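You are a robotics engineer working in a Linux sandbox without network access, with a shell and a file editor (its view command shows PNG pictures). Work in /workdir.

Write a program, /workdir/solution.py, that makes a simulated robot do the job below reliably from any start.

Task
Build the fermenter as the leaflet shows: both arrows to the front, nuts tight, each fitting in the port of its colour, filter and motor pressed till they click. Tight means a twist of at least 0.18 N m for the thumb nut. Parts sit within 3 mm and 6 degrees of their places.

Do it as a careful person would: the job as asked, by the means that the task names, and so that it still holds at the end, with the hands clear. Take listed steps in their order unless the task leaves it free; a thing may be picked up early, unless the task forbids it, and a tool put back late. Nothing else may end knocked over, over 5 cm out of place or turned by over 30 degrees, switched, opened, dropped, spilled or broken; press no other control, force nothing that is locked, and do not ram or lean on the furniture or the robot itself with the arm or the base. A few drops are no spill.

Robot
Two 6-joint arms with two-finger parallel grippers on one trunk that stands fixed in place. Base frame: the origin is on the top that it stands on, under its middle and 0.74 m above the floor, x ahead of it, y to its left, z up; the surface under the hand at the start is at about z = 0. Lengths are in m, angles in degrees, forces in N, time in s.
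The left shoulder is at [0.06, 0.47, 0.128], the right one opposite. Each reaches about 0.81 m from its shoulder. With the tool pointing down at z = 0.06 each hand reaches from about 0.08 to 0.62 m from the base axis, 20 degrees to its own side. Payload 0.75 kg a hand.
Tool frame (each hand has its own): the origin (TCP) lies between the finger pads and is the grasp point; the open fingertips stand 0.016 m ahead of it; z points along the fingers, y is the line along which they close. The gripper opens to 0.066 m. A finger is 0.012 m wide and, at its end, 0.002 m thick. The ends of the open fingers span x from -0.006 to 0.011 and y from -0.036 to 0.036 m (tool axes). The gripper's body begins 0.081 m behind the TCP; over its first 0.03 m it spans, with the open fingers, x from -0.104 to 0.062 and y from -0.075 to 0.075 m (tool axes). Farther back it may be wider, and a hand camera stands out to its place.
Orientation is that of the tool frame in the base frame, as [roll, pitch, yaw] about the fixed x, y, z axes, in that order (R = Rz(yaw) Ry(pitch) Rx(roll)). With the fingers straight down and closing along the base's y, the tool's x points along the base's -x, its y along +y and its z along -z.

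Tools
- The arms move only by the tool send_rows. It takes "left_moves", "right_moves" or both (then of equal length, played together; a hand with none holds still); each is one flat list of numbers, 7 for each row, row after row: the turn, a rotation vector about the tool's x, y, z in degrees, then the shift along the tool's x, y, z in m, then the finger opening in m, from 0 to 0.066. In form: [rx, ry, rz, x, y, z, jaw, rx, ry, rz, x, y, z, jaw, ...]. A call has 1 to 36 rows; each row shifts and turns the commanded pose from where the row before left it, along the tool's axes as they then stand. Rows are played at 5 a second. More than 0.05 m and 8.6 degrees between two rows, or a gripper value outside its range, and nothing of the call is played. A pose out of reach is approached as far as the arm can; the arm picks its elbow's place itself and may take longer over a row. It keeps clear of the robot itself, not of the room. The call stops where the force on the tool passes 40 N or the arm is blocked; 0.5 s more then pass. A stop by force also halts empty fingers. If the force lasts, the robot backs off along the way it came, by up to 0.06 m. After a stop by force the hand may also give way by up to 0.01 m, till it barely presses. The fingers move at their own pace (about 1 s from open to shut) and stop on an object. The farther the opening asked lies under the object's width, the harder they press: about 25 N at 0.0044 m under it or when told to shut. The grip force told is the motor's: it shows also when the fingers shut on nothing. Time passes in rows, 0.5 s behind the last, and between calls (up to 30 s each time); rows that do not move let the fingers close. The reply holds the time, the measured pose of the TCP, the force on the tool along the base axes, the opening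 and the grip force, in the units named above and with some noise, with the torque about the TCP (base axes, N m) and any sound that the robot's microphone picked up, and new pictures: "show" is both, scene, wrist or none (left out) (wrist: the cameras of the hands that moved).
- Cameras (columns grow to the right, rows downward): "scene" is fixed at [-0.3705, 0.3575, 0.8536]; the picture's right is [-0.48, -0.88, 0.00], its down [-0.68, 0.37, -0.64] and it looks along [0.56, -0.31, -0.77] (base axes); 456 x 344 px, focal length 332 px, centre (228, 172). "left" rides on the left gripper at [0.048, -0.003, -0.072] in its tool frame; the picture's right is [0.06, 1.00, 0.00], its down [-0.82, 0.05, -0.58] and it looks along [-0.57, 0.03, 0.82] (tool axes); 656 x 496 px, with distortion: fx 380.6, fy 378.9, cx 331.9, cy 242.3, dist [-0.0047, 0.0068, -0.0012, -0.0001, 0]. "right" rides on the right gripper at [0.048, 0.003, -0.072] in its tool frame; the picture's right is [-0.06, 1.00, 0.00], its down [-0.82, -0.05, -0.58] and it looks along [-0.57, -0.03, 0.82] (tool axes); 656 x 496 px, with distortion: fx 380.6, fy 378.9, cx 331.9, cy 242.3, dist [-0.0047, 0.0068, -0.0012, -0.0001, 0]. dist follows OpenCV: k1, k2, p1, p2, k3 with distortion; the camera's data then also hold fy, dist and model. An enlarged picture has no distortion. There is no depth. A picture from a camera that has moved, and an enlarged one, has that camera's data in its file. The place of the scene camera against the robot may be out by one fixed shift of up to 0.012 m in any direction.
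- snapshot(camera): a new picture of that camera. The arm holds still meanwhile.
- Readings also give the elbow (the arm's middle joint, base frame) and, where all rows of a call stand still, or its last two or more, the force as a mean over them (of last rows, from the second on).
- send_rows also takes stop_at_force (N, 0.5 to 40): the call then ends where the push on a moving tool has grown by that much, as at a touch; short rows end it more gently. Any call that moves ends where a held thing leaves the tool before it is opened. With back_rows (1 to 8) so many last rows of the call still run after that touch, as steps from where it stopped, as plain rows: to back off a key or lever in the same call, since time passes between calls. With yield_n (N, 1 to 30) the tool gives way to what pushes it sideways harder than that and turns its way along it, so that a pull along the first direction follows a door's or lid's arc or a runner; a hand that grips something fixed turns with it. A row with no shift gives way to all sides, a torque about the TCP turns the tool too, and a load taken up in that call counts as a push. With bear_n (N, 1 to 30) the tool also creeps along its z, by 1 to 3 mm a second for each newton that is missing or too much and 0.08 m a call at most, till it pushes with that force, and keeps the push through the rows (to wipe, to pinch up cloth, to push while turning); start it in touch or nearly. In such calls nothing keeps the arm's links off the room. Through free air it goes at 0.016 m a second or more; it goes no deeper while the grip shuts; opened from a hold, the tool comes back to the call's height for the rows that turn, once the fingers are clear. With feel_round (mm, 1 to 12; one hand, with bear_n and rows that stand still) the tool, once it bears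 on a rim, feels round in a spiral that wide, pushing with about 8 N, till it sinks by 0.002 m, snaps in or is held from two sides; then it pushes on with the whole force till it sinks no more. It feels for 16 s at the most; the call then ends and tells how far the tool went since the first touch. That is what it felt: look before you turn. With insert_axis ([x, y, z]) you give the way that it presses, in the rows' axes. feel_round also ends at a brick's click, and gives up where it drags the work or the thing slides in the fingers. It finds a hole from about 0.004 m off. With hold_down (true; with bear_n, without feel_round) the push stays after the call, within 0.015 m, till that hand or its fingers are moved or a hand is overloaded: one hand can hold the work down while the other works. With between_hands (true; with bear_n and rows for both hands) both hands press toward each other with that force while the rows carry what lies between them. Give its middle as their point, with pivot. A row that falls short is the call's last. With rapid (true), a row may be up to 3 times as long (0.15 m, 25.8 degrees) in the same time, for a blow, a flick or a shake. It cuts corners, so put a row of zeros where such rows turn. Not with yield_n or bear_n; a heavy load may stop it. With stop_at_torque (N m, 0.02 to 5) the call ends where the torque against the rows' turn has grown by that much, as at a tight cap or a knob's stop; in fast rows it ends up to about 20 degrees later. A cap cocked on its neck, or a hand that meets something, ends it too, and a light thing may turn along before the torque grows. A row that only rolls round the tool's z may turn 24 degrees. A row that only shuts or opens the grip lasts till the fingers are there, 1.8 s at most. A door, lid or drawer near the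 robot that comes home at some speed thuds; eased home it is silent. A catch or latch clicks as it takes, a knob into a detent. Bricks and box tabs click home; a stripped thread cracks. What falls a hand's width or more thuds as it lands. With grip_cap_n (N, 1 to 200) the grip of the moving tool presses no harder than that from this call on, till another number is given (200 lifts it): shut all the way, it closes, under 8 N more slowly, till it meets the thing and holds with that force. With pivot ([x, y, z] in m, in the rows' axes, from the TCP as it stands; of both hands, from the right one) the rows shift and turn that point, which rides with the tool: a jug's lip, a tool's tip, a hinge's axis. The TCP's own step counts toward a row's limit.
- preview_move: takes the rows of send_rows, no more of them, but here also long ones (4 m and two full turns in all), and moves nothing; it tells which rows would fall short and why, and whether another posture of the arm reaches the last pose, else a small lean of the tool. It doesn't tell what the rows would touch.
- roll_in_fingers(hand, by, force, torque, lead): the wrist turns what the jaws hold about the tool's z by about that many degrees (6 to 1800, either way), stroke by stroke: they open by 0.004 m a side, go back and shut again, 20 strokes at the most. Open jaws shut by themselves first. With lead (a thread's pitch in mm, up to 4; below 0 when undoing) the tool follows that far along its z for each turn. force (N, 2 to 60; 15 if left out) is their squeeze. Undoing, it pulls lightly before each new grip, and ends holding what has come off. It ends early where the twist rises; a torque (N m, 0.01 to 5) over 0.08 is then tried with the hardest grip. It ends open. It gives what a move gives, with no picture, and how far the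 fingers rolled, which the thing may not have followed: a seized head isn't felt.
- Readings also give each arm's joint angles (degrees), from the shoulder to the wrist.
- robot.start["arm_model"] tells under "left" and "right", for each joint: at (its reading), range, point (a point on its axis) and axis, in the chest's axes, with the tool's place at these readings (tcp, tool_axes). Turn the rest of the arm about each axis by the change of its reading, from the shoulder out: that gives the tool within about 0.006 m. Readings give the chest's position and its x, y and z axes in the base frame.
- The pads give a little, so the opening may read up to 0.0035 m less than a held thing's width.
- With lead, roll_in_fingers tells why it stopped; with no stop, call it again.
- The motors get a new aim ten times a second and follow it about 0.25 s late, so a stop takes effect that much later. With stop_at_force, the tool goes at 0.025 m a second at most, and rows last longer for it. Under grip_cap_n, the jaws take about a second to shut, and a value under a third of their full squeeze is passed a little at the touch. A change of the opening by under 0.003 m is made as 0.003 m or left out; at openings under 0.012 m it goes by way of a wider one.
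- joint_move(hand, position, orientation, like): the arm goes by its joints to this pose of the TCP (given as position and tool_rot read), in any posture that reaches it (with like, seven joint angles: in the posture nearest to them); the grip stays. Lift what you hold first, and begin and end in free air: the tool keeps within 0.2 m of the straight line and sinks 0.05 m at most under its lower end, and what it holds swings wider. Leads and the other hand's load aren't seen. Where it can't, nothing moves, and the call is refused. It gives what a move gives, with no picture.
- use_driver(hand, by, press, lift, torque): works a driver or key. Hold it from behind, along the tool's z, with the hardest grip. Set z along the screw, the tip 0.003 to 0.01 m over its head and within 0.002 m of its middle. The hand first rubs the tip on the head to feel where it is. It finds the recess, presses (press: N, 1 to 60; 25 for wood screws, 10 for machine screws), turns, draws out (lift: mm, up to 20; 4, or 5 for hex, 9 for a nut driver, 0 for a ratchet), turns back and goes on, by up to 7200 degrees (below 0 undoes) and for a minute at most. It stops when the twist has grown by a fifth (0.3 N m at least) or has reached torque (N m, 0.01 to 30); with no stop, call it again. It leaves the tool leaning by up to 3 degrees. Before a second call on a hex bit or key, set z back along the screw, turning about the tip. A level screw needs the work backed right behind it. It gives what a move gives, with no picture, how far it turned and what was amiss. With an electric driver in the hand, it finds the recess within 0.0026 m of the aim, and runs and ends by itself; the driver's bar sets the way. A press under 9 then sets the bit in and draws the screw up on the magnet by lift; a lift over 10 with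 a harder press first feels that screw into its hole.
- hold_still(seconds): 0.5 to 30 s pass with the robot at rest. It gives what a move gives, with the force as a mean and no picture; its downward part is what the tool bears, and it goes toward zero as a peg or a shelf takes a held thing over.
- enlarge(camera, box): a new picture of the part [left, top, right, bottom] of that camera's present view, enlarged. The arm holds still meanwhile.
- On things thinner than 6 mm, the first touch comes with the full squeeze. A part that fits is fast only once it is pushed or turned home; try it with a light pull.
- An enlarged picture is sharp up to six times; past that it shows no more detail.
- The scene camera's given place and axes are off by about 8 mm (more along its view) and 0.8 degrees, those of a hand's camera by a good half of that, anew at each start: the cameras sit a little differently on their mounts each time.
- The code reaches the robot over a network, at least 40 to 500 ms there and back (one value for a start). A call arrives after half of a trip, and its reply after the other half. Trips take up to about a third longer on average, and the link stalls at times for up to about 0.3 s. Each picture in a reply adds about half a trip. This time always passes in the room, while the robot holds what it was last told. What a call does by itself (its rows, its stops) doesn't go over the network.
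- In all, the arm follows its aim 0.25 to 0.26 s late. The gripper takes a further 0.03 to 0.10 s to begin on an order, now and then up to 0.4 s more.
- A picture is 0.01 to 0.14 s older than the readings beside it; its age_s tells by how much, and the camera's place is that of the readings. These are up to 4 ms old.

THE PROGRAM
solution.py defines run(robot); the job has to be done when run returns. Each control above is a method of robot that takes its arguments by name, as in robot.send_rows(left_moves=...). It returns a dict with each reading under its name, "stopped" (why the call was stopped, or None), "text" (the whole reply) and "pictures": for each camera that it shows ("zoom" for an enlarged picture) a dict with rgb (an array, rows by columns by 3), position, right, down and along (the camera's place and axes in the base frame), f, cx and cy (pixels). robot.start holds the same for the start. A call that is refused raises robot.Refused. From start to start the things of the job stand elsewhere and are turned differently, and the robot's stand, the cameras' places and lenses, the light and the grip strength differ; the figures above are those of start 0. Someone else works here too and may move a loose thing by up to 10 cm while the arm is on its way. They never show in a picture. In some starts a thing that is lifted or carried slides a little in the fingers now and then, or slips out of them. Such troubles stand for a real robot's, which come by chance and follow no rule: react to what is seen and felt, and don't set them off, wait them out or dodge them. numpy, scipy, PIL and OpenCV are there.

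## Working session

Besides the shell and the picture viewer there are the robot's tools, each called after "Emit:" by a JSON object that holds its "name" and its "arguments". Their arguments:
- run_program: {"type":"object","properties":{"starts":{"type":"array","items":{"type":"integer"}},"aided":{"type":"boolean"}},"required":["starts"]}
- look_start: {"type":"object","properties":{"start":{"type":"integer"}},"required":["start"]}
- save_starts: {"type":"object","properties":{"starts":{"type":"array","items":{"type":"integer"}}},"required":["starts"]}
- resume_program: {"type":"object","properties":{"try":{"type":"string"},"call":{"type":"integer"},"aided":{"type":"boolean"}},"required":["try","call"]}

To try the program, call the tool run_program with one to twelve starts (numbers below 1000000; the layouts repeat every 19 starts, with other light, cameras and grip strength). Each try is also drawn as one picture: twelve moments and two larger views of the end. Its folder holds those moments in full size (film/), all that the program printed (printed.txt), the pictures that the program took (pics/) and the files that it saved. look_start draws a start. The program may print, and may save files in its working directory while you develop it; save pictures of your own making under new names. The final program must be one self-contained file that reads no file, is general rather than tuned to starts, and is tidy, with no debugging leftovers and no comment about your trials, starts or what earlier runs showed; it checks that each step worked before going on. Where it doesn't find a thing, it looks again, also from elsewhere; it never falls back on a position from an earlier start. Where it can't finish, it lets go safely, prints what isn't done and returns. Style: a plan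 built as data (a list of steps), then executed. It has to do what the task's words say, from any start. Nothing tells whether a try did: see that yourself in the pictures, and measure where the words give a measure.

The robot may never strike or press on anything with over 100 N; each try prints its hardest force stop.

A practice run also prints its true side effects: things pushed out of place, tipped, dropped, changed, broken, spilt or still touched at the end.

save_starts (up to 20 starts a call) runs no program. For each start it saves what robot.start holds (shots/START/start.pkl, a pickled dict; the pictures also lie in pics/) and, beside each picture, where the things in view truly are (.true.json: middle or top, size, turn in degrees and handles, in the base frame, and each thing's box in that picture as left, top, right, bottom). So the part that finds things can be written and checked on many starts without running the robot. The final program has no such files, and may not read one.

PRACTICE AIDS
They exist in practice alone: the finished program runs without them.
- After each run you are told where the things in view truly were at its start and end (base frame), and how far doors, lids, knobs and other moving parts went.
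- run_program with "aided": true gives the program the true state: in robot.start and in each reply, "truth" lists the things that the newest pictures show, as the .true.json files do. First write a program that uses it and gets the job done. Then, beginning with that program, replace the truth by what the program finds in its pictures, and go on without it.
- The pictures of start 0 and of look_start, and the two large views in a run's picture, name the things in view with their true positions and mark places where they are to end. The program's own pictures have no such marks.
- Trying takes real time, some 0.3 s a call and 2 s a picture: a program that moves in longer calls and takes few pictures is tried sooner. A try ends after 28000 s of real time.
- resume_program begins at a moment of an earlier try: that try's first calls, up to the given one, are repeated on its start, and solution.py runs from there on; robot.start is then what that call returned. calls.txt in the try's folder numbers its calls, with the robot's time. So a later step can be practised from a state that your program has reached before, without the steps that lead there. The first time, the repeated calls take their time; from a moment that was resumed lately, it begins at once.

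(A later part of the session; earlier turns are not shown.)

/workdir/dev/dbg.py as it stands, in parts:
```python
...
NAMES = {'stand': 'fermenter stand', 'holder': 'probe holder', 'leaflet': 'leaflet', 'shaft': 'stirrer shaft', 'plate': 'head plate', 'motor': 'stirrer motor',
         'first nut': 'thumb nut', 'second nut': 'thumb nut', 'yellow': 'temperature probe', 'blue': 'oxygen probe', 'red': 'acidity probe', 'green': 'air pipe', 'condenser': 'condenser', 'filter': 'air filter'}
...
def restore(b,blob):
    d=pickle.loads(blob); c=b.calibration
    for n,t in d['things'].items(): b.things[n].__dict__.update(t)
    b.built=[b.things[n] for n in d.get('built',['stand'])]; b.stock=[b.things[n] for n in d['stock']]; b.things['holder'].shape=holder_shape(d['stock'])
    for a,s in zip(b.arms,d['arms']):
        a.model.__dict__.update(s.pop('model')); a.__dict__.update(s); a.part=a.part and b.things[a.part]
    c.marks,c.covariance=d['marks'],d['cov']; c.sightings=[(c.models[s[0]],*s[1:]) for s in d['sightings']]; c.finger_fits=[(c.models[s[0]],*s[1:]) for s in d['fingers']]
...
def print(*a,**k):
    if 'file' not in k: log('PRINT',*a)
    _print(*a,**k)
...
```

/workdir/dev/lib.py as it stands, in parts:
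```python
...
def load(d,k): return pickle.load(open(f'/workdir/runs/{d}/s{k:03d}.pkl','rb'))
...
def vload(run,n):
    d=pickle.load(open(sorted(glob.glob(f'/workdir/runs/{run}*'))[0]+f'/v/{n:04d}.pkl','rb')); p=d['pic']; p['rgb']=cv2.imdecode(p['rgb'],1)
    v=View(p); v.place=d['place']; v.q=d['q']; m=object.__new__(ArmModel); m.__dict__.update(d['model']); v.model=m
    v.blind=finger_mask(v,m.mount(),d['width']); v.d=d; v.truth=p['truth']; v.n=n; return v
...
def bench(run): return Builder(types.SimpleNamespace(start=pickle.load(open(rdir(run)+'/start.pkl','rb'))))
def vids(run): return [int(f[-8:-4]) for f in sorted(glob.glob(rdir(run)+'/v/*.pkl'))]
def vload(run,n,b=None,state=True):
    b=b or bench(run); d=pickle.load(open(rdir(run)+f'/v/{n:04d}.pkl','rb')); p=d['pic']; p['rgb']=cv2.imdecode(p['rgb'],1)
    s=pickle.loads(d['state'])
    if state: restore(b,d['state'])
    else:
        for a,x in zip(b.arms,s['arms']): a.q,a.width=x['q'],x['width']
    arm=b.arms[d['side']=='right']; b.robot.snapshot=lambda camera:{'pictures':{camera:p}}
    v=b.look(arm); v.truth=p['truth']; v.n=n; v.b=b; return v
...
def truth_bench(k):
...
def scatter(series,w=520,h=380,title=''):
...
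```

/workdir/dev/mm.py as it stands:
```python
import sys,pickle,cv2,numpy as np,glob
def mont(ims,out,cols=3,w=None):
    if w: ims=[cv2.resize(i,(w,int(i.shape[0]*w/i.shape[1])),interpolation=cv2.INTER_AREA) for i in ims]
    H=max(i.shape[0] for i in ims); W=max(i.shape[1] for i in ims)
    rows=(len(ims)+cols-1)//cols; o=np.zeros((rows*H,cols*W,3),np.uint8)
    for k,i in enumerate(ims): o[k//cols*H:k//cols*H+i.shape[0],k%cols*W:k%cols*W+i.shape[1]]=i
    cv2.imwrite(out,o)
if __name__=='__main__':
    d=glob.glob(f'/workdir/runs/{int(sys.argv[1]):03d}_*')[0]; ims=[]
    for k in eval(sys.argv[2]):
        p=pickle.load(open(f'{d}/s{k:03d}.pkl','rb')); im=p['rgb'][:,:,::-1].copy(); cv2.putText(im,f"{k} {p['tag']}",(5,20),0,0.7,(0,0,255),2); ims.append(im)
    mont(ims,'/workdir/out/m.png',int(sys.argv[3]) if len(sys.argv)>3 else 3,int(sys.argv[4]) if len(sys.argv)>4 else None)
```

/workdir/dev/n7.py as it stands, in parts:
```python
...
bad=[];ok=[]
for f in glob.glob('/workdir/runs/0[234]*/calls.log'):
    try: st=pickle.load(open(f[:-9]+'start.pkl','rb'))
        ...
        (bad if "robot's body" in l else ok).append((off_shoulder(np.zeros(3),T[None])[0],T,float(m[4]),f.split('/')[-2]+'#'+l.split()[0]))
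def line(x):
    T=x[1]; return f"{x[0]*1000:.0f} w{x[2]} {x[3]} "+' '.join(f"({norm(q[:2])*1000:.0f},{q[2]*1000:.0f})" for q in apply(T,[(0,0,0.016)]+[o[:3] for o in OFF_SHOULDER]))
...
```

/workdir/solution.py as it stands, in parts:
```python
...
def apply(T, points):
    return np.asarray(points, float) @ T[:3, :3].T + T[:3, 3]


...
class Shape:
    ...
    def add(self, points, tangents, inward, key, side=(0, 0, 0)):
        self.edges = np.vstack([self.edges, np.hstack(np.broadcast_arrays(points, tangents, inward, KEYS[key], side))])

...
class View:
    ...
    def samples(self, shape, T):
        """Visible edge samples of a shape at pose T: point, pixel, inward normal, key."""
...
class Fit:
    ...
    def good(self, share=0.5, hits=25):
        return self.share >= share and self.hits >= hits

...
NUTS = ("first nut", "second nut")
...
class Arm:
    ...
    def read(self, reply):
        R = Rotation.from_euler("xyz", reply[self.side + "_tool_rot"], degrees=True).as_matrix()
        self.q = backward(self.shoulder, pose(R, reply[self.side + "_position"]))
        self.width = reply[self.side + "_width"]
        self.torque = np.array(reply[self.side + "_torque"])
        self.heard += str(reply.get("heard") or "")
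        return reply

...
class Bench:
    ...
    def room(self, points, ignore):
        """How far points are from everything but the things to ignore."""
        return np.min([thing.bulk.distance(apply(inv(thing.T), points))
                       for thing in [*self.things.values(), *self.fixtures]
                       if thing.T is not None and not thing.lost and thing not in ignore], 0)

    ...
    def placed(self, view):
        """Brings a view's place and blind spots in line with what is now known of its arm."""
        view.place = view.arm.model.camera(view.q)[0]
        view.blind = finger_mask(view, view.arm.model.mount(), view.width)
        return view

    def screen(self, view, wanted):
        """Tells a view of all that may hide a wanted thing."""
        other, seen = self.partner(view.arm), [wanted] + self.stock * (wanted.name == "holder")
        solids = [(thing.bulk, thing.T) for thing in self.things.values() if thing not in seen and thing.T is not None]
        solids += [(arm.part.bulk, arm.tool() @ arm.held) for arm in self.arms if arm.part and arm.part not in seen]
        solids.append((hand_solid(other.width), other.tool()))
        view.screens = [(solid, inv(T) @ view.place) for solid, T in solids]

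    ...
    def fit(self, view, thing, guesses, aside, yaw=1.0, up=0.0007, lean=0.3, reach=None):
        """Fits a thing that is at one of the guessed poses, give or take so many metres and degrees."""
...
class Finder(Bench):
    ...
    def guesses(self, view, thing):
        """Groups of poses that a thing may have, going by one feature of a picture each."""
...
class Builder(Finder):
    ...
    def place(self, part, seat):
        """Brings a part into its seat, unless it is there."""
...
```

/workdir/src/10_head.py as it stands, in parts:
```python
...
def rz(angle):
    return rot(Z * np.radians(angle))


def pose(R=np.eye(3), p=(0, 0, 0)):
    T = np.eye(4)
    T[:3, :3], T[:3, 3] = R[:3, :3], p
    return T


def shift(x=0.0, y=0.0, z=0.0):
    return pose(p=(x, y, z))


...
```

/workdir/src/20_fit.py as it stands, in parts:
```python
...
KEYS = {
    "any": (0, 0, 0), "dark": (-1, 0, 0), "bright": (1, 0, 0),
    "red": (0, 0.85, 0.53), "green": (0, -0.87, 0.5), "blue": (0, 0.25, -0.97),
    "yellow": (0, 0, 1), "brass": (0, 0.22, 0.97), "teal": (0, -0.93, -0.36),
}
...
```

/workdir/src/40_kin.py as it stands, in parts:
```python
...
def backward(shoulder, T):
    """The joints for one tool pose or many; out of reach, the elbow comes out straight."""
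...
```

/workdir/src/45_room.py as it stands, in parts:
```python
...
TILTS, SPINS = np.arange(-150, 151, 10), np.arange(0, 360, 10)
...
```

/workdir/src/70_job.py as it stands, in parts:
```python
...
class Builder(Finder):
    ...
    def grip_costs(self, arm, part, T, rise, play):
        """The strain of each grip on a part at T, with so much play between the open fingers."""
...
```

View /workdir/out/m.png

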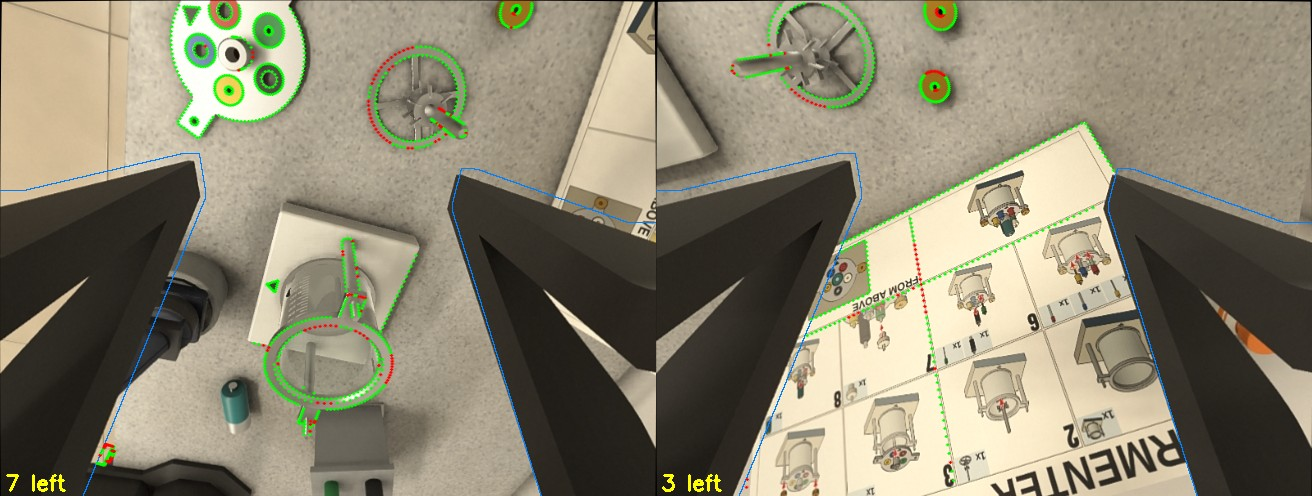

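```bash
cd /workdir && cat > dev/s1.py <<'EOF'
"""all nut and motor candidates of the survey's first sweep, true and false"""
exec(open('/workdir/dev/lib.py').read())
cv2.setNumThreads(1)
seen=set(); out=open('/workdir/out/cands.pkl','wb')
for d in sorted(glob.glob('/workdir/runs/0[2-5]*'))[::-1]:
    run=d.split('/')[-1]; s=run.split('start')[-1]
    if s in seen or not os.path.exists(d+'/state/place_shaft.pkl') and not run.startswith('052'): continue
    try:
        ids=vids(run); b=bench(run)
        if len(ids)<10: continue
        st=pickle.load(open(d+f'/v/{ids[8]:04d}.pkl','rb'))['state']; restore(b,st)
        views=[vload(run,n,b,state=False) for n in ids[:8]]
        ts=[t for v in views for t in v.truth or []]
        if not ts: continue
    except Exception as e: print(run,'skip',e); continue
    seen.add(s)
    for n in NUTS: b.things[n].T=None
    for name in ('first nut',):
        th=b.things[name]; th.T=None; th.not_at=[]
        for n in ids[:8]:
            v=vload(run,n,b,state=False); b.screen(b.placed(v),th)
            for poses in b.guesses(v,th):
                if not len(poses): continue
                f=b.fit(v,th,poses,0.006,6,reach=6)
                if not f.good(0.5,20) or b.room(apply(v.place@f.T,0.005*Z),[th])<=0.002: continue
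                T=v.place@f.T; c=apply(T,0.0086*Z)
                err=min([norm((c-t['centre'])[:2]) for t in ts if t['name']==NAMES[name]],default=9)
                p,px,nn,k=v.samples(th.shape,f.T)
                m=np.zeros(v.blind.shape,np.uint8); cv2.fillConvexPoly(m,cv2.convexHull(np.rint(px).astype(np.int32)),1)
                col=np.median(v.lab[m>0],0); bg=np.median(v.lab[~v.blind][::50],axis=0)
                pickle.dump((run,n,name,f.hits,f.count,norm(f.T[:3,3]),T[2,2],err,c,col,bg),out)
    out.flush(); print(run,flush=True)
    if len(seen)>=45: break
EOF
nohup python dev/s1.py > out/s1.log 2>&1 &
cd /workdir && cat src/*.py dev/dbg.py > solution.py && echo "STOP=('tighten','second nut')" >> solution.py
```

```text
(no output)
```

Emit:
{"name": "run_program", "arguments": {"starts": [205], "aided": true}}

```text
start 205: the program ran to its end; ended at 577 s after 246 calls; force stops 0; side effects: none; picture: runs/053_start205/film.png
truly, at the start (base frame, m): stirrer shaft middle [0.283, 0.203, 0.073], turned -88.0 degrees; head plate middle [0.111, 0.234, 0.017], turned 1.0 degrees; acidity probe middle [0.262, -0.325, 0.082], turned -74.0 degrees; oxygen probe middle [0.246, -0.272, 0.082], turned -74.0 degrees; temperature probe middle [0.192, -0.287, 0.084], turned -74.0 degrees; air pipe middle [0.177, -0.235, 0.079], turned -74.0 degrees; condenser middle [0.231, -0.219, 0.131], turned -74.0 degrees; thumb nut middle [0.186, 0.358, 0.009], turned 72.0 degrees; thumb nut middle [0.326, 0.373, 0.009], turned 102.0 degrees; air filter middle [0.208, -0.34, 0.122], turned 106.0 degrees; stirrer motor middle [0.018, -0.292, 0.018], turned 89.0 degrees; fermenter stand middle [0.168, 0.0, 0.079], turned -90.0 degrees; probe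 holder middle [0.219, -0.28, 0.057], turned -74.0 degrees; leaflet middle [0.487, 0.298, 0.133], turned -85.0 degrees; glass slide carton middle [0.548, -0.58, 0.014], turned -83.0 degrees
truly, at the end (base frame, m): stirrer shaft middle [0.168, 0.001, 0.109], turned -117.0 degrees; head plate middle [0.168, 0.0, 0.155], turned -90.0 degrees; acidity probe middle [0.262, -0.325, 0.082], turned -74.0 degrees; oxygen probe middle [0.246, -0.272, 0.082], turned -74.0 degrees; temperature probe middle [0.192, -0.287, 0.084], turned -74.0 degrees; air pipe middle [0.177, -0.235, 0.079], turned -74.0 degrees; condenser middle [0.231, -0.219, 0.131], turned -74.0 degrees; thumb nut middle [0.168, -0.078, 0.161], turned 163.0 degrees; thumb nut middle [0.168, 0.078, 0.154], turned 10.0 degrees; air filter middle [0.208, -0.34, 0.122], turned 106.0 degrees; stirrer motor middle [0.018, -0.292, 0.018], turned 89.0 degrees; fermenter stand middle [0.168, 0.0, 0.079], turned -90.0 degrees; probe holder middle [0.219, -0.28, 0.057], turned -74.0 degrees; glass slide carton middle [0.548, -0.58, 0.014], turned -83.0 degrees
place second nut: the left arm cannot reach where it should
place second nut: the left arm cannot reach where it should
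```

```bash
cd /workdir && sed -n '/STEP place second nut/,$p' runs/053_start205/log.txt | head -24 | cut -c1-260; grep -h "out of reach" runs/053_start205/calls.log | cut -c1-620; wc -l out/s1.log; python - <<'EOF'
import pickle
st=pickle.load(open('/workdir/runs/053_start205/start.pkl','rb')); print(st['chest position'], st['arm_model']['left'])
EOF
```

```text
202 STEP place second nut t=474 real=697
204   locate second nut  204:65/78 p[187.7 359.1   0.2] ax[ 0. -0.] yaw0.0 mark None ERR[ 1.7  1.1 -0.2] true[0.186, 0.358, 0.009] y72 t0
204  way second nut p[170.6 -77.6 146.1] ax[-0. -0.] yaw-89.8 p left tilt -10 1.1s
206   fit l second nut 64/77 p[188.  358.2   0.3] ax[0. 0.] yaw0.0 d [ 0.2 -0.9  0.2] ERR[ 2.   0.2 -0.1] true[0.186, 0.358, 0.009] y72 t0
208   fit l second nut 64/76 p[187.8 358.1   0.6] ax[-0.1 -0. ] yaw0.0 d [-0.2 -0.1  0.3] ERR[1.8 0.1 0.2] true[0.186, 0.358, 0.009] y72 t0
209 PRINT place second nut: the left arm cannot reach where it should
213   locate second nut  213:59/78 p[187.9 359.2   0.3] ax[-0.  0.] yaw0.0 mark None ERR[ 1.9  1.2 -0.1] true[0.186, 0.358, 0.009] y72 t0
213  way second nut p[170.6 -77.6 146.1] ax[-0. -0.] yaw-89.8 p left tilt -10 1.1s
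215   fit l second nut 36/78 p[188.7 358.8   0.8] ax[0.1 0. ] yaw0.1 d [ 0.8 -0.4  0.5] ERR[2.7 0.8 0.4] true[0.186, 0.358, 0.009] y72 t0
215   fit l second nut 36/77 p[188.6 358.8   0.8] ax[0.1 0. ] yaw-8.9 d [ 0.8 -0.4  0.5] ERR[2.7 0.8 0.4] true[0.186, 0.358, 0.009] y72 t0
216 PRINT place second nut: the left arm cannot reach where it should
220   locate second nut  220:60/77 p[187.7 359.5   0.4] ax[ 0. -0.] yaw0.1 mark None ERR[ 1.7  1.5 -0. ] true[0.186, 0.358, 0.009] y72 t0
220  way second nut p[170.6 -77.6 146.1] ax[-0. -0.] yaw-89.8 p left tilt 20 1.0s
222   fit l second nut 69/84 p[187.9 359.    0.9] ax[-0. -0.] yaw0.1 d [ 0.3 -0.4  0.6] ERR[1.9 1.  0.5] true[0.186, 0.358, 0.009] y72 t0
224   fit l second nut 67/84 p[187.8 359.    0.9] ax[ 0. -0.] yaw0.1 d [-0.1 -0.  -0.1] ERR[1.8 1.  0.5] true[0.186, 0.358, 0.009] y72 t0
227   closed 0.024 32.9
230   fit l plate 102/127 p[170.2   0.7 138. ] ax[0.1 0.3] yaw-89.7 d [-0.1  0.3 -0.1] ERR[ 2.3  0.8 -0. ] true[0.168, 0.0, 0.155] y-90 t0
230   hand l second nut 46/55 [ 0.   2.6  0.  -0.9  0.3  3. ] ax [1.2 2.1] ERR[ 2.9  0.7 -0.7] true[0.168, -0.077, 0.188] y162 t3 before ERR[3.2 0.7 2.4] true[
231     fol tip[ 0.9 -1.4 20.8] ax[0.3 0.5] yaw-0.2 F[-5.6, 16.8, -6.3] w0.024
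232     fol tip[-0.7 -0.7 16.8] ax[0.6 0.6] yaw0.0 F[6.4, -22.9, 5.1] w0.024
233     fol tip[-0.7  1.1 16.6] ax[0.6 0.4] yaw0.1 F[-2.9, 9.1, -3.7] w0.024
234     fol tip[ 0.2  1.4 18.4] ax[0.4 0.3] yaw0.2 F[-4.0, 16.4, -6.0] w0.024
235     fol tip[ 0.3 -0.6 18. ] ax[0.4 0.3] yaw0.0 F[5.6, -19.9, 4.1] w0.024
236     fol tip[-0.6 -0.8 17.5] ax[0.6 0.4] yaw-0.0 F[0.7, -0.3, -5.2] w0.024
209 send_rows {'left_moves': 5} {'position': [0.1847, 0.352, 0.0337], 'tool_rot': [179.4, 9.5, -102.0], 'contact_force': [0.0, -0.3, 4.4], 'torque': [0.2, 0.2, 0.08], 'width': 0.0429, 'grasp_force': 0.1, 'hand out of reach, approached as far as the arm can': "row 3 (row 3: the arm would meet the robot's body; short by 0.007 m and 0.0 degrees)"} None []
216 send_rows {'left_moves': 6} {'position': [0.1928, 0.3617, 0.0468], 'tool_rot': [179.4, 9.8, 18.2], 'contact_force': [1.4, 0.7, 4.6], 'torque': [0.16, 0.22, -0.12], 'width': 0.0659, 'grasp_force': 0.2, 'hand out of reach, approached as far as the arm can': "row 5 (row 5: the arm would meet the robot's body; short by 0.005 m and 0.0 degrees)"} None []
17 out/s1.log
[0.0002, 0.0, 0.1279] {'at': [62.63, 36.13, 0.0, 28.19, 0.01, 116.61, 62.3], 'range': [[-175.0, 175.0], [-104.0, 70.0], [0.0, 0.0], [2.0, 178.0], [-175.0, 175.0], [-105.0, 126.0], [-175.0, 175.0]], 'point': [[0.06, 0.47, -0.048], [0.06, 0.47, 0.0], [0.06, 0.47, 0.0], [0.1634, 0.2702, 0.2072], [0.2463, 0.1101, 0.2939], [0.2877, 0.0301, 0.3372], [0.287, 0.0316, 0.2325]], 'axis': [[0.0, 0.0, -1.0], [0.888, 0.4598, 0.0], [0.0, 0.0, 0.0], [0.888, 0.4598, 0.0], [-0.4144, 0.8004, -0.4333], [0.8881, 0.4597, -0.0001], [0.0076, -0.0144, 0.9999]], 'slides': [False, False, False, False, False, False, False], 'tcp': [0.2863, 0.033, 0.1375], 'tool_axes': [[-1.0, 0.0049, 0.0068], [0.005, 0.9999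, 0.0144], [-0.0068, 0.0144, -0.9999]]}
```

```bash
cd /workdir && sed -i "s#runs/0\[234\]\*#runs/0[2345]*#" dev/n7.py && python dev/n7.py; python - <<'EOF'
exec(open('/workdir/dev/lib.py').read())
sh=np.array([0.06,0.47,0.128])
for p,r in (((0.1847,0.352,0.0337),(179.4,9.5,-102)),((0.1928,0.3617,0.0468),(179.4,9.8,18.2))):
    T=pose(Rotation.from_euler('xyz',r,degrees=True).as_matrix(),p)
    print(backward(sh,T).round(1), [ (norm((q-sh)[:2]).round(3),q[2].round(3)) for q in apply(T,[(0,0,0),(0,0,-0.093),(-0.095,0,-0.119),(0.055,0,-0.08),(0,.075,-0.093),(0,-.075,-.093)])])
EOF
```

```text
refused
-27 w0.052 027_start45#673 (176,37) (174,49) (170,119) (194,76) (244,115) (95,123)
-27 w0.052 027_start45#677 (176,37) (174,49) (170,119) (194,76) (244,115) (95,123)
-27 w0.052 027_start45#681 (176,37) (174,49) (170,119) (194,76) (244,115) (95,123)
-27 w0.052 027_start45#599 (176,41) (173,54) (169,124) (196,81) (244,121) (95,127)
-27 w0.052 027_start45#603 (176,41) (173,54) (169,124) (196,81) (244,121) (95,127)
-27 w0.052 027_start45#615 (176,42) (173,54) (170,123) (196,78) (244,120) (95,126)
-27 w0.052 027_start45#619 (176,42) (173,54) (170,123) (196,78) (244,120) (95,126)
-27 w0.052 027_start45#654 (177,37) (174,49) (170,119) (193,76) (245,115) (95,123)
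-26 w0.052 027_start45#656 (177,37) (174,49) (170,119) (194,76) (245,115) (96,123)
-26 w0.052 027_start45#660 (177,37) (174,49) (170,119) (194,76) (245,115) (96,123)
-26 w0.052 027_start45#634 (177,34) (174,46) (170,117) (195,75) (245,112) (96,121)
-26 w0.052 027_start45#638 (177,34) (174,46) (170,117) (195,75) (245,112) (96,121)
-26 w0.052 027_start45#651 (174,50) (171,62) (170,131) (198,88) (245,128) (96,135)
-22 w0.064 027_start45#668 (176,64) (173,75) (174,144) (204,99) (248,141) (100,147)
-21 w0.064 027_start45#648 (176,61) (174,73) (175,142) (205,98) (249,139) (101,145)
-14 w0.0521 042_start130#576 (233,23) (227,38) (193,124) (108,111) (181,125) (231,122)
9 w0.0252 046_start15#349 (127,72) (137,84) (196,156) (285,115) (217,157) (202,154)
9 w0.0252 046_start15#347 (127,71) (137,83) (196,154) (285,113) (219,156) (201,153)
done 7392
-35 w0.0519 034_start65#577 (168,9) (167,24) (160,115) (87,126) (204,102) (143,128)
-35 w0.0348 039_start84#498 (167,45) (166,60) (160,151) (87,163) (204,137) (143,165)
-27 w0.064 027_start45#683 (177,37) (174,49) (170,119) (194,76) (245,115) (95,123)
-23 w0.0659 042_start141#538 (176,85) (174,101) (168,191) (99,202) (216,179) (145,204)
-22 w0.0659 042_start130#573 (224,55) (218,70) (184,155) (100,141) (171,157) (223,153)
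-21 w0.052 027_start45#633 (178,46) (176,58) (175,128) (202,85) (250,123) (101,132)
-17 w0.066 027_start45#590 (178,82) (176,94) (178,164) (212,120) (252,162) (105,165)
-15 w0.0661 034_start61#36 (160,178) (155,193) (123,281) (203,338) (136,279) (152,282)
-15 w0.064 042_start130#577 (232,23) (226,37) (193,123) (107,111) (181,125) (230,122)
-7 w0.0661 027_start32#32 (180,138) (181,154) (186,246) (230,255) (115,248) (260,244)
-7 w0.0659 022_start5#190 (126,85) (127,101) (131,194) (227,215) (150,195) (152,193)
-7 w0.066 027_start43#213 (127,84) (127,100) (131,193) (227,215) (150,194) (152,191)
-5 w0.066 042_start115#25 (133,220) (133,236) (133,329) (228,355) (156,327) (149,331)
-3 w0.0659 022_start5#30 (179,141) (180,156) (189,247) (237,253) (262,243) (119,251)
-3 w0.0417 027_start32#73 (190,15) (191,31) (194,122) (209,166) (119,124) (269,119)
-3 w0.0657 038_start58#248 (136,192) (136,208) (135,301) (230,328) (149,299) (160,303)
[ -51.5  -16.8  149.1    8.5   54.5 -134.9] [(np.float64(0.172), np.float64(0.034)), (np.float64(0.181), np.float64(0.125)), (np.float64(0.149), np.float64(0.167)), (np.float64(0.215), np.float64(0.104)), (np.float64(0.128), np.float64(0.126)), (np.float64(0.246), np.float64(0.125))]
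[-30.2 -19.6 148.2  -9.1  57.8 136.8] [(np.float64(0.171), np.float64(0.047)), (np.float64(0.18), np.float64(0.138)), (np.float64(0.144), np.float64(0.18)), (np.float64(0.215), np.float64(0.116)), (np.float64(0.244), np.float64(0.139)), (np.float64(0.128), np.float64(0.138))]
```

```bash
cd /workdir && cat > dev/s2.py <<'EOF'
s=open('/workdir/dev/n7.py').read(); exec(s[:s.index('def line')])
sh=np.array([0,0,0.128])
def key(x):
    q=backward(sh,x[1]); return (round(q[1]/4),round(q[2]/2),round(q[4]/6),round(abs(q[5])/12))
def line(x):
    T=x[1]; q=backward(sh,T); P=apply(T,[(0,0,-0.096),(-0.104,0,-0.096),(-0.104,0.075,-0.096),(-0.104,-0.075,-0.096),(-0.03,0.075,-0.096),(-0.03,-0.075,-0.096)]); r=norm(P[:,:2],axis=1)*1000
    return f"{x[3]:18s} w{x[2]:.3f} q{q[1:].round(0)} body({r[0]:.0f},{P[0,2]*1000:.0f}) lobe {r[1]:.0f} corner {r[2:4].min():.0f} rail {r[4:].min():.0f}"
def rail(x): return norm(apply(x[1],[(-0.03,0.075,-0.096),(-0.03,-0.075,-0.096)])[:,:2],axis=1).min()
for name,L in (('refused',bad),('done',[x for x in ok if x[1][2,3]<0.09])):
    print(name); seen=set()
    for x in sorted(L,key=rail):
        if key(x) not in seen and len(seen)<22: seen.add(key(x)); print(line(x))
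EOF
python dev/s2.py; wc -l out/s1.log
```

```text
refused
027_start45#673    w0.052 q[-11. 152. -39.  67. -41.] body(170,121) lobe 189 corner 128 rail 99
027_start45#654    w0.052 q[-11. 152. -39.  67. -42.] body(170,121) lobe 188 corner 127 rail 100
027_start45#651    w0.052 q[-12. 150. -37.  71. -42.] body(170,134) lobe 193 corner 134 rail 103
053_start205#216   w0.066 q[-20. 148.  -9.  58. 137.] body(180,141) lobe 143 corner 69 rail 104
053_start205#209   w0.043 q[ -17.  149.    9.   55. -135.] body(181,128) lobe 147 corner 72 rail 105
027_start45#629    w0.052 q[-14. 149. -37.  74. -42.] body(173,146) lobe 197 corner 139 rail 107
027_start45#670    w0.052 q[-14. 149. -37.  74. -43.] body(174,146) lobe 198 corner 139 rail 107
037_start62#240    w0.066 q[-19. 146.  -8.  64. 143.] body(179,148) lobe 129 corner 58 rail 111
042_start130#576   w0.052 q[-23. 156.  23.  29. 135.] body(192,126) lobe 108 corner 84 rail 152
046_start18#91     w0.066 q[-11. 136.   2.  86.  49.] body(192,172) lobe 259 corner 234 rail 172
046_start15#347    w0.025 q[ -4. 135.  -4.  89.  -3.] body(198,157) lobe 278 corner 281 rail 225
046_start15#346    w0.025 q[ -4. 135.  -4.  89.  -3.] body(199,157) lobe 279 corner 281 rail 226
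done
027_start45#664    w0.064 q[-10. 152. -39.  66. -42.] body(170,120) lobe 188 corner 126 rail 99
027_start45#683    w0.064 q[-11. 152. -39.  67. -41.] body(170,121) lobe 189 corner 128 rail 100
037_start72#330    w0.026 q[ -22.  147.    8.   62. -133.] body(177,155) lobe 146 corner 71 rail 100
027_start45#652    w0.052 q[-12. 151. -38.  69. -41.] body(170,129) lobe 191 corner 132 rail 102
027_start45#671    w0.052 q[-12. 151. -38.  70. -42.] body(170,132) lobe 192 corner 133 rail 102
037_start72#329    w0.026 q[ -15.  151.    9.   51. -135.] body(179,116) lobe 147 corner 72 rail 102
027_start45#631    w0.052 q[-11. 151. -38.  69. -42.] body(171,128) lobe 193 corner 134 rail 103
053_start205#211   w0.055 q[ -24.  144.    8.   68. -133.] body(180,176) lobe 146 corner 71 rail 103
027_start45#632    w0.052 q[-11. 151. -38.  69. -42.] body(173,128) lobe 193 corner 133 rail 103
035_start72#205    w0.066 q[ -19.  149.    9.   56. -136.] body(180,137) lobe 145 corner 70 rail 104
035_start72#212    w0.025 q[ -21.  146.    8.   62. -134.] body(180,155) lobe 147 corner 72 rail 104
053_start205#217   w0.066 q[-20. 148.  -9.  58. 137.] body(180,141) lobe 143 corner 69 rail 104
042_start141#540   w0.066 q[ -31.  153.  -16.   58. -133.] body(157,157) lobe 84 corner 33 rail 106
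027_start45#633    w0.052 q[-11. 150. -38.  70. -43.] body(175,130) lobe 196 corner 136 rail 107
045_start5#286     w0.066 q[-18. 151. -48.  65. -70.] body(186,150) lobe 152 corner 79 rail 107
045_start5#290     w0.043 q[-10. 156. -56.  56. -60.] body(184,112) lobe 145 corner 73 rail 108
035_start69#555    w0.052 q[ -28.  150.   -7.   50. -126.] body(179,159) lobe 133 corner 60 rail 109
034_start65#580    w0.035 q[ -30.  153.  -16.   57. -136.] body(159,154) lobe 81 corner 37 rail 111
042_start121#578   w0.052 q[-12. 148. -15.  55. -92.] body(190,118) lobe 184 corner 114 rail 111
037_start62#241    w0.066 q[-19. 146.  -8.  64. 143.] body(179,148) lobe 129 corner 58 rail 111
034_start65#576    w0.052 q[ -23.  157.  -19.   46. -132.] body(159,118) lobe 81 corner 38 rail 111
042_start121#581   w0.035 q[-17. 144. -14.  64. -93.] body(192,153) lobe 186 corner 117 rail 112
18 out/s1.log
```

```bash
cd /workdir && cat > dev/s3.py <<'EOF'
"""where near the foot a standing nut can still be taken"""
exec(open('/workdir/dev/lib.py').read())
b=truth_bench(5); nut=b.things['second nut']
for n in ('shaft','plate','first nut'): b.things[n].T=None
base=list(OFF_SHOULDER)
for extra in ([],[(-0.03,s*0.075,-0.093,0.115) for s in (-1,1)]):
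    OFF_SHOULDER=base+extra
    for r in (0.125,0.135,0.145,0.155,0.17,0.185,0.2):
        nut.T=shift(*(np.array([0.06,0.47])+r*rz(-45)[:2,0]))
        c=b.grip_costs(b.arms[0],nut,nut.T,0.04,0.016)
        print(r,{int(t):round(float(x),1) for t,x in zip(TILTS,c.min(1)) if np.isfinite(x)})
    print()
EOF
python dev/s3.py; sleep 420; wc -l out/s1.log
```

```text
0.125 {-40: 1.8, -30: 2.1}
0.135 {-40: 1.8, -30: 2.0, -20: 2.3, -10: 3.0, 30: 6.6, 40: 7.8, 50: 8.7}
0.145 {-40: 1.8, -30: 2.0, -20: 2.2, -10: 2.7, 20: 5.7, 30: 6.5, 40: 7.6, 50: 8.5}
0.155 {-40: 1.8, -30: 2.0, -20: 2.1, -10: 2.5, 0: 3.7, 20: 5.5, 30: 6.4, 40: 7.5, 50: 8.4}
0.17 {-40: 1.8, -30: 2.0, -20: 2.1, -10: 2.3, 0: 3.0, 10: 4.7, 20: 5.4, 30: 6.3, 40: 7.4, 50: 8.3}
0.185 {-40: 1.8, -30: 2.0, -20: 2.0, -10: 2.2, 0: 2.6, 10: 4.3, 20: 5.2, 30: 6.2, 40: 7.4, 50: 8.2}
0.2 {-40: 1.8, -30: 2.0, -20: 2.0, -10: 2.1, 0: 2.4, 10: 3.7, 20: 5.1, 30: 6.2, 40: 7.4, 50: 8.1}

0.125 {-40: 1.8, -30: 2.1}
0.135 {-40: 1.8, -30: 2.0, -20: 2.3, -10: 3.0, 30: 6.9, 40: 8.0, 50: 8.8}
0.145 {-40: 1.8, -30: 2.0, -20: 2.2, -10: 2.7, 30: 6.5, 40: 7.6, 50: 8.5}
0.155 {-40: 1.8, -30: 2.0, -20: 2.1, -10: 2.5, 0: 3.7, 20: 5.6, 30: 6.4, 40: 7.6, 50: 8.4}
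0.17 {-40: 1.8, -30: 2.0, -20: 2.1, -10: 2.3, 0: 3.0, 10: 4.8, 20: 5.4, 30: 6.3, 40: 7.4, 50: 8.3}
0.185 {-40: 1.8, -30: 2.0, -20: 2.0, -10: 2.2, 0: 2.6, 10: 4.3, 20: 5.2, 30: 6.2, 40: 7.4, 50: 8.2}
0.2 {-40: 1.8, -30: 2.0, -20: 2.0, -10: 2.1, 0: 2.4, 10: 3.7, 20: 5.1, 30: 6.2, 40: 7.4, 50: 8.1}

27 out/s1.log
```

```bash
cd /workdir && sleep 500; cat > dev/s4.py <<'EOF'
import pickle,numpy as np
exec(open('/workdir/dev/lib.py').read())
f=open('/workdir/out/cands.pkl','rb'); C=[]
while True:
    try: C.append(pickle.load(f))
    except Exception: break
print(len(C),len({c[0] for c in C}))
key=np.array(KEYS['brass'])
A=np.array([(c[3],c[4],c[5],c[6],c[7],(c[9]-c[10])@key,c[9]@key,c[9][0]) for c in C]); sh=A[:,0]/A[:,1]
true=A[:,4]<0.035; up=A[:,3]>0.9
groups=[true&up,true&~up,~true]
ims=[scatter([(A[g,2],sh[g]) for g in groups],title='distance vs share: red true, green wrong attitude, blue false'),
     scatter([(A[g,2],A[g,0]*sh[g]**2) for g in groups],title='distance vs merit'),
     scatter([(A[g,2],A[g,5]) for g in groups],title='distance vs brass tint'),
     scatter([(A[g,0],sh[g]) for g in groups],title='hits vs share')]
cv2.imwrite('/workdir/out/m.png',np.vstack([np.hstack(ims[:2]),np.hstack(ims[2:])]))
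for c,a,s in sorted(zip(C,A,sh),key=lambda t:-t[1][0]*t[2]**2):
    if a[4]>=0.035 and s>=0.6 and a[0]>=30: print(c[0],c[1],c[3],c[4],a[2:].round(2),c[8].round(2))
EOF
python dev/s4.py | head -40
```

```text
3021 38
036_start74 9 77 77 [ 0.42  0.73  0.19 51.66 58.11 82.6 ] [0.   0.19 0.01]
036_start74 9 77 77 [ 0.42  0.73  0.19 51.09 57.54 82.59] [0.01 0.19 0.01]
042_start107 7 76 77 [ 0.42  0.73  0.15 48.68 44.01 80.74] [0.04 0.21 0.01]
036_start74 7 76 77 [ 0.43  0.73  0.19 42.08 48.07 83.38] [0.01 0.19 0.01]
049_start188 9 74 77 [ 0.42  0.73  0.19 43.3  48.41 68.66] [0.01 0.19 0.01]
042_start131 9 74 77 [ 0.42  0.73  0.19 48.26 53.66 77.44] [0.01 0.19 0.01]
042_start107 9 70 76 [ 0.42  0.73  0.15 57.41 53.01 80.27] [0.04 0.21 0.01]
042_start107 9 67 76 [ 0.42  0.73  0.15 57.8  53.4  80.25] [0.04 0.21 0.01]
042_start107 7 64 76 [ 0.42  0.73  0.14 48.97 44.3  80.71] [0.04 0.21 0.01]
042_start119 7 97 143 [ 0.8   0.    0.81  9.29 15.39 81.47] [-0.07 -0.37  0.01]
042_start119 7 95 140 [ 0.8   0.    0.81 10.39 16.49 84.63] [-0.07 -0.36  0.01]
049_start188 9 63 76 [ 0.42  0.73  0.19 43.52 48.63 68.7 ] [0.   0.19 0.01]
042_start131 9 63 76 [ 0.42  0.73  0.19 48.73 54.13 77.46] [0.   0.19 0.01]
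036_start74 7 63 77 [ 0.43  0.73  0.19 42.99 48.98 83.26] [0.01 0.19 0.01]
042_start119 7 101 160 [ 0.8  -0.    0.81 10.39 16.49 84.8 ] [-0.07 -0.36  0.01]
052_start214 7 87 130 [ 0.8   0.    0.8   7.07 18.11 70.16] [-0.07 -0.36  0.01]
039_start86 7 83 134 [ 0.81  0.    0.77  6.93 14.94 67.85] [-0.08 -0.37  0.01]
037_start37 18 43 53 [ 0.63 -0.    0.17 42.17 48.31 61.32] [0.03 0.17 0.01]
037_start61 16 42 52 [ 0.62 -0.    0.14 51.54 55.04 74.82] [0.04 0.15 0.01]
036_start74 7 67 106 [ 0.42 -1.    0.19 42.57 48.56 83.32] [0.01 0.19 0.01]
036_start74 7 67 106 [ 0.42 -1.    0.19 42.57 48.56 83.32] [0.01 0.19 0.01]
036_start74 7 67 106 [ 0.42 -1.    0.19 42.57 48.56 83.32] [0.01 0.19 0.01]
036_start74 7 67 106 [ 0.42 -1.    0.19 42.57 48.56 83.32] [0.01 0.19 0.01]
042_start131 7 53 76 [ 0.43  0.73  0.19 44.49 49.45 81.56] [0.01 0.19 0.01]
036_start74 16 51 72 [ 0.64  0.73  0.19 42.1  54.37 81.26] [0.01 0.19 0.01]
037_start37 16 41 52 [ 0.64 -0.    0.17 45.46 51.6  67.72] [0.03 0.18 0.01]
052_start205 16 46 62 [ 0.66 -0.    0.14 41.9  48.18 64.5 ] [0.14 0.23 0.01]
042_start131 7 53 77 [ 0.43  0.73  0.19 44.52 49.48 81.56] [0.01 0.19 0.01]
039_start79 16 37 45 [ 0.73  0.    0.22 54.91 57.79 83.36] [0.01 0.28 0.01]
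039_start80 18 39 49 [ 0.62 -0.    0.13 51.13 53.9  72.99] [0.05 0.15 0.01]
036_start74 9 65 106 [ 0.41 -1.    0.19 50.39 56.84 82.67] [0.01 0.19 0.01]
036_start74 9 65 106 [ 0.41 -1.    0.19 50.39 56.84 82.67] [0.01 0.19 0.01]
036_start74 9 65 106 [ 0.41 -1.    0.19 50.39 56.84 82.67] [0.01 0.19 0.01]
036_start74 9 65 106 [ 0.41 -1.    0.19 50.39 56.84 82.67] [0.01 0.19 0.01]
036_start74 18 63 102 [ 0.62 -1.    0.19 39.29 50.89 72.61] [0.01 0.19 0.01]
036_start74 18 63 102 [ 0.62 -1.    0.19 39.29 50.89 72.61] [0.01 0.19 0.01]
036_start74 18 63 102 [ 0.62 -1.    0.19 39.29 50.89 72.61] [0.01 0.19 0.01]
036_start74 18 63 102 [ 0.62 -1.    0.19 39.29 50.89 72.61] [0.01 0.19 0.01]
037_start60 16 37 46 [ 0.74  0.    0.22 47.07 52.67 84.94] [0.01 0.28 0.01]
```

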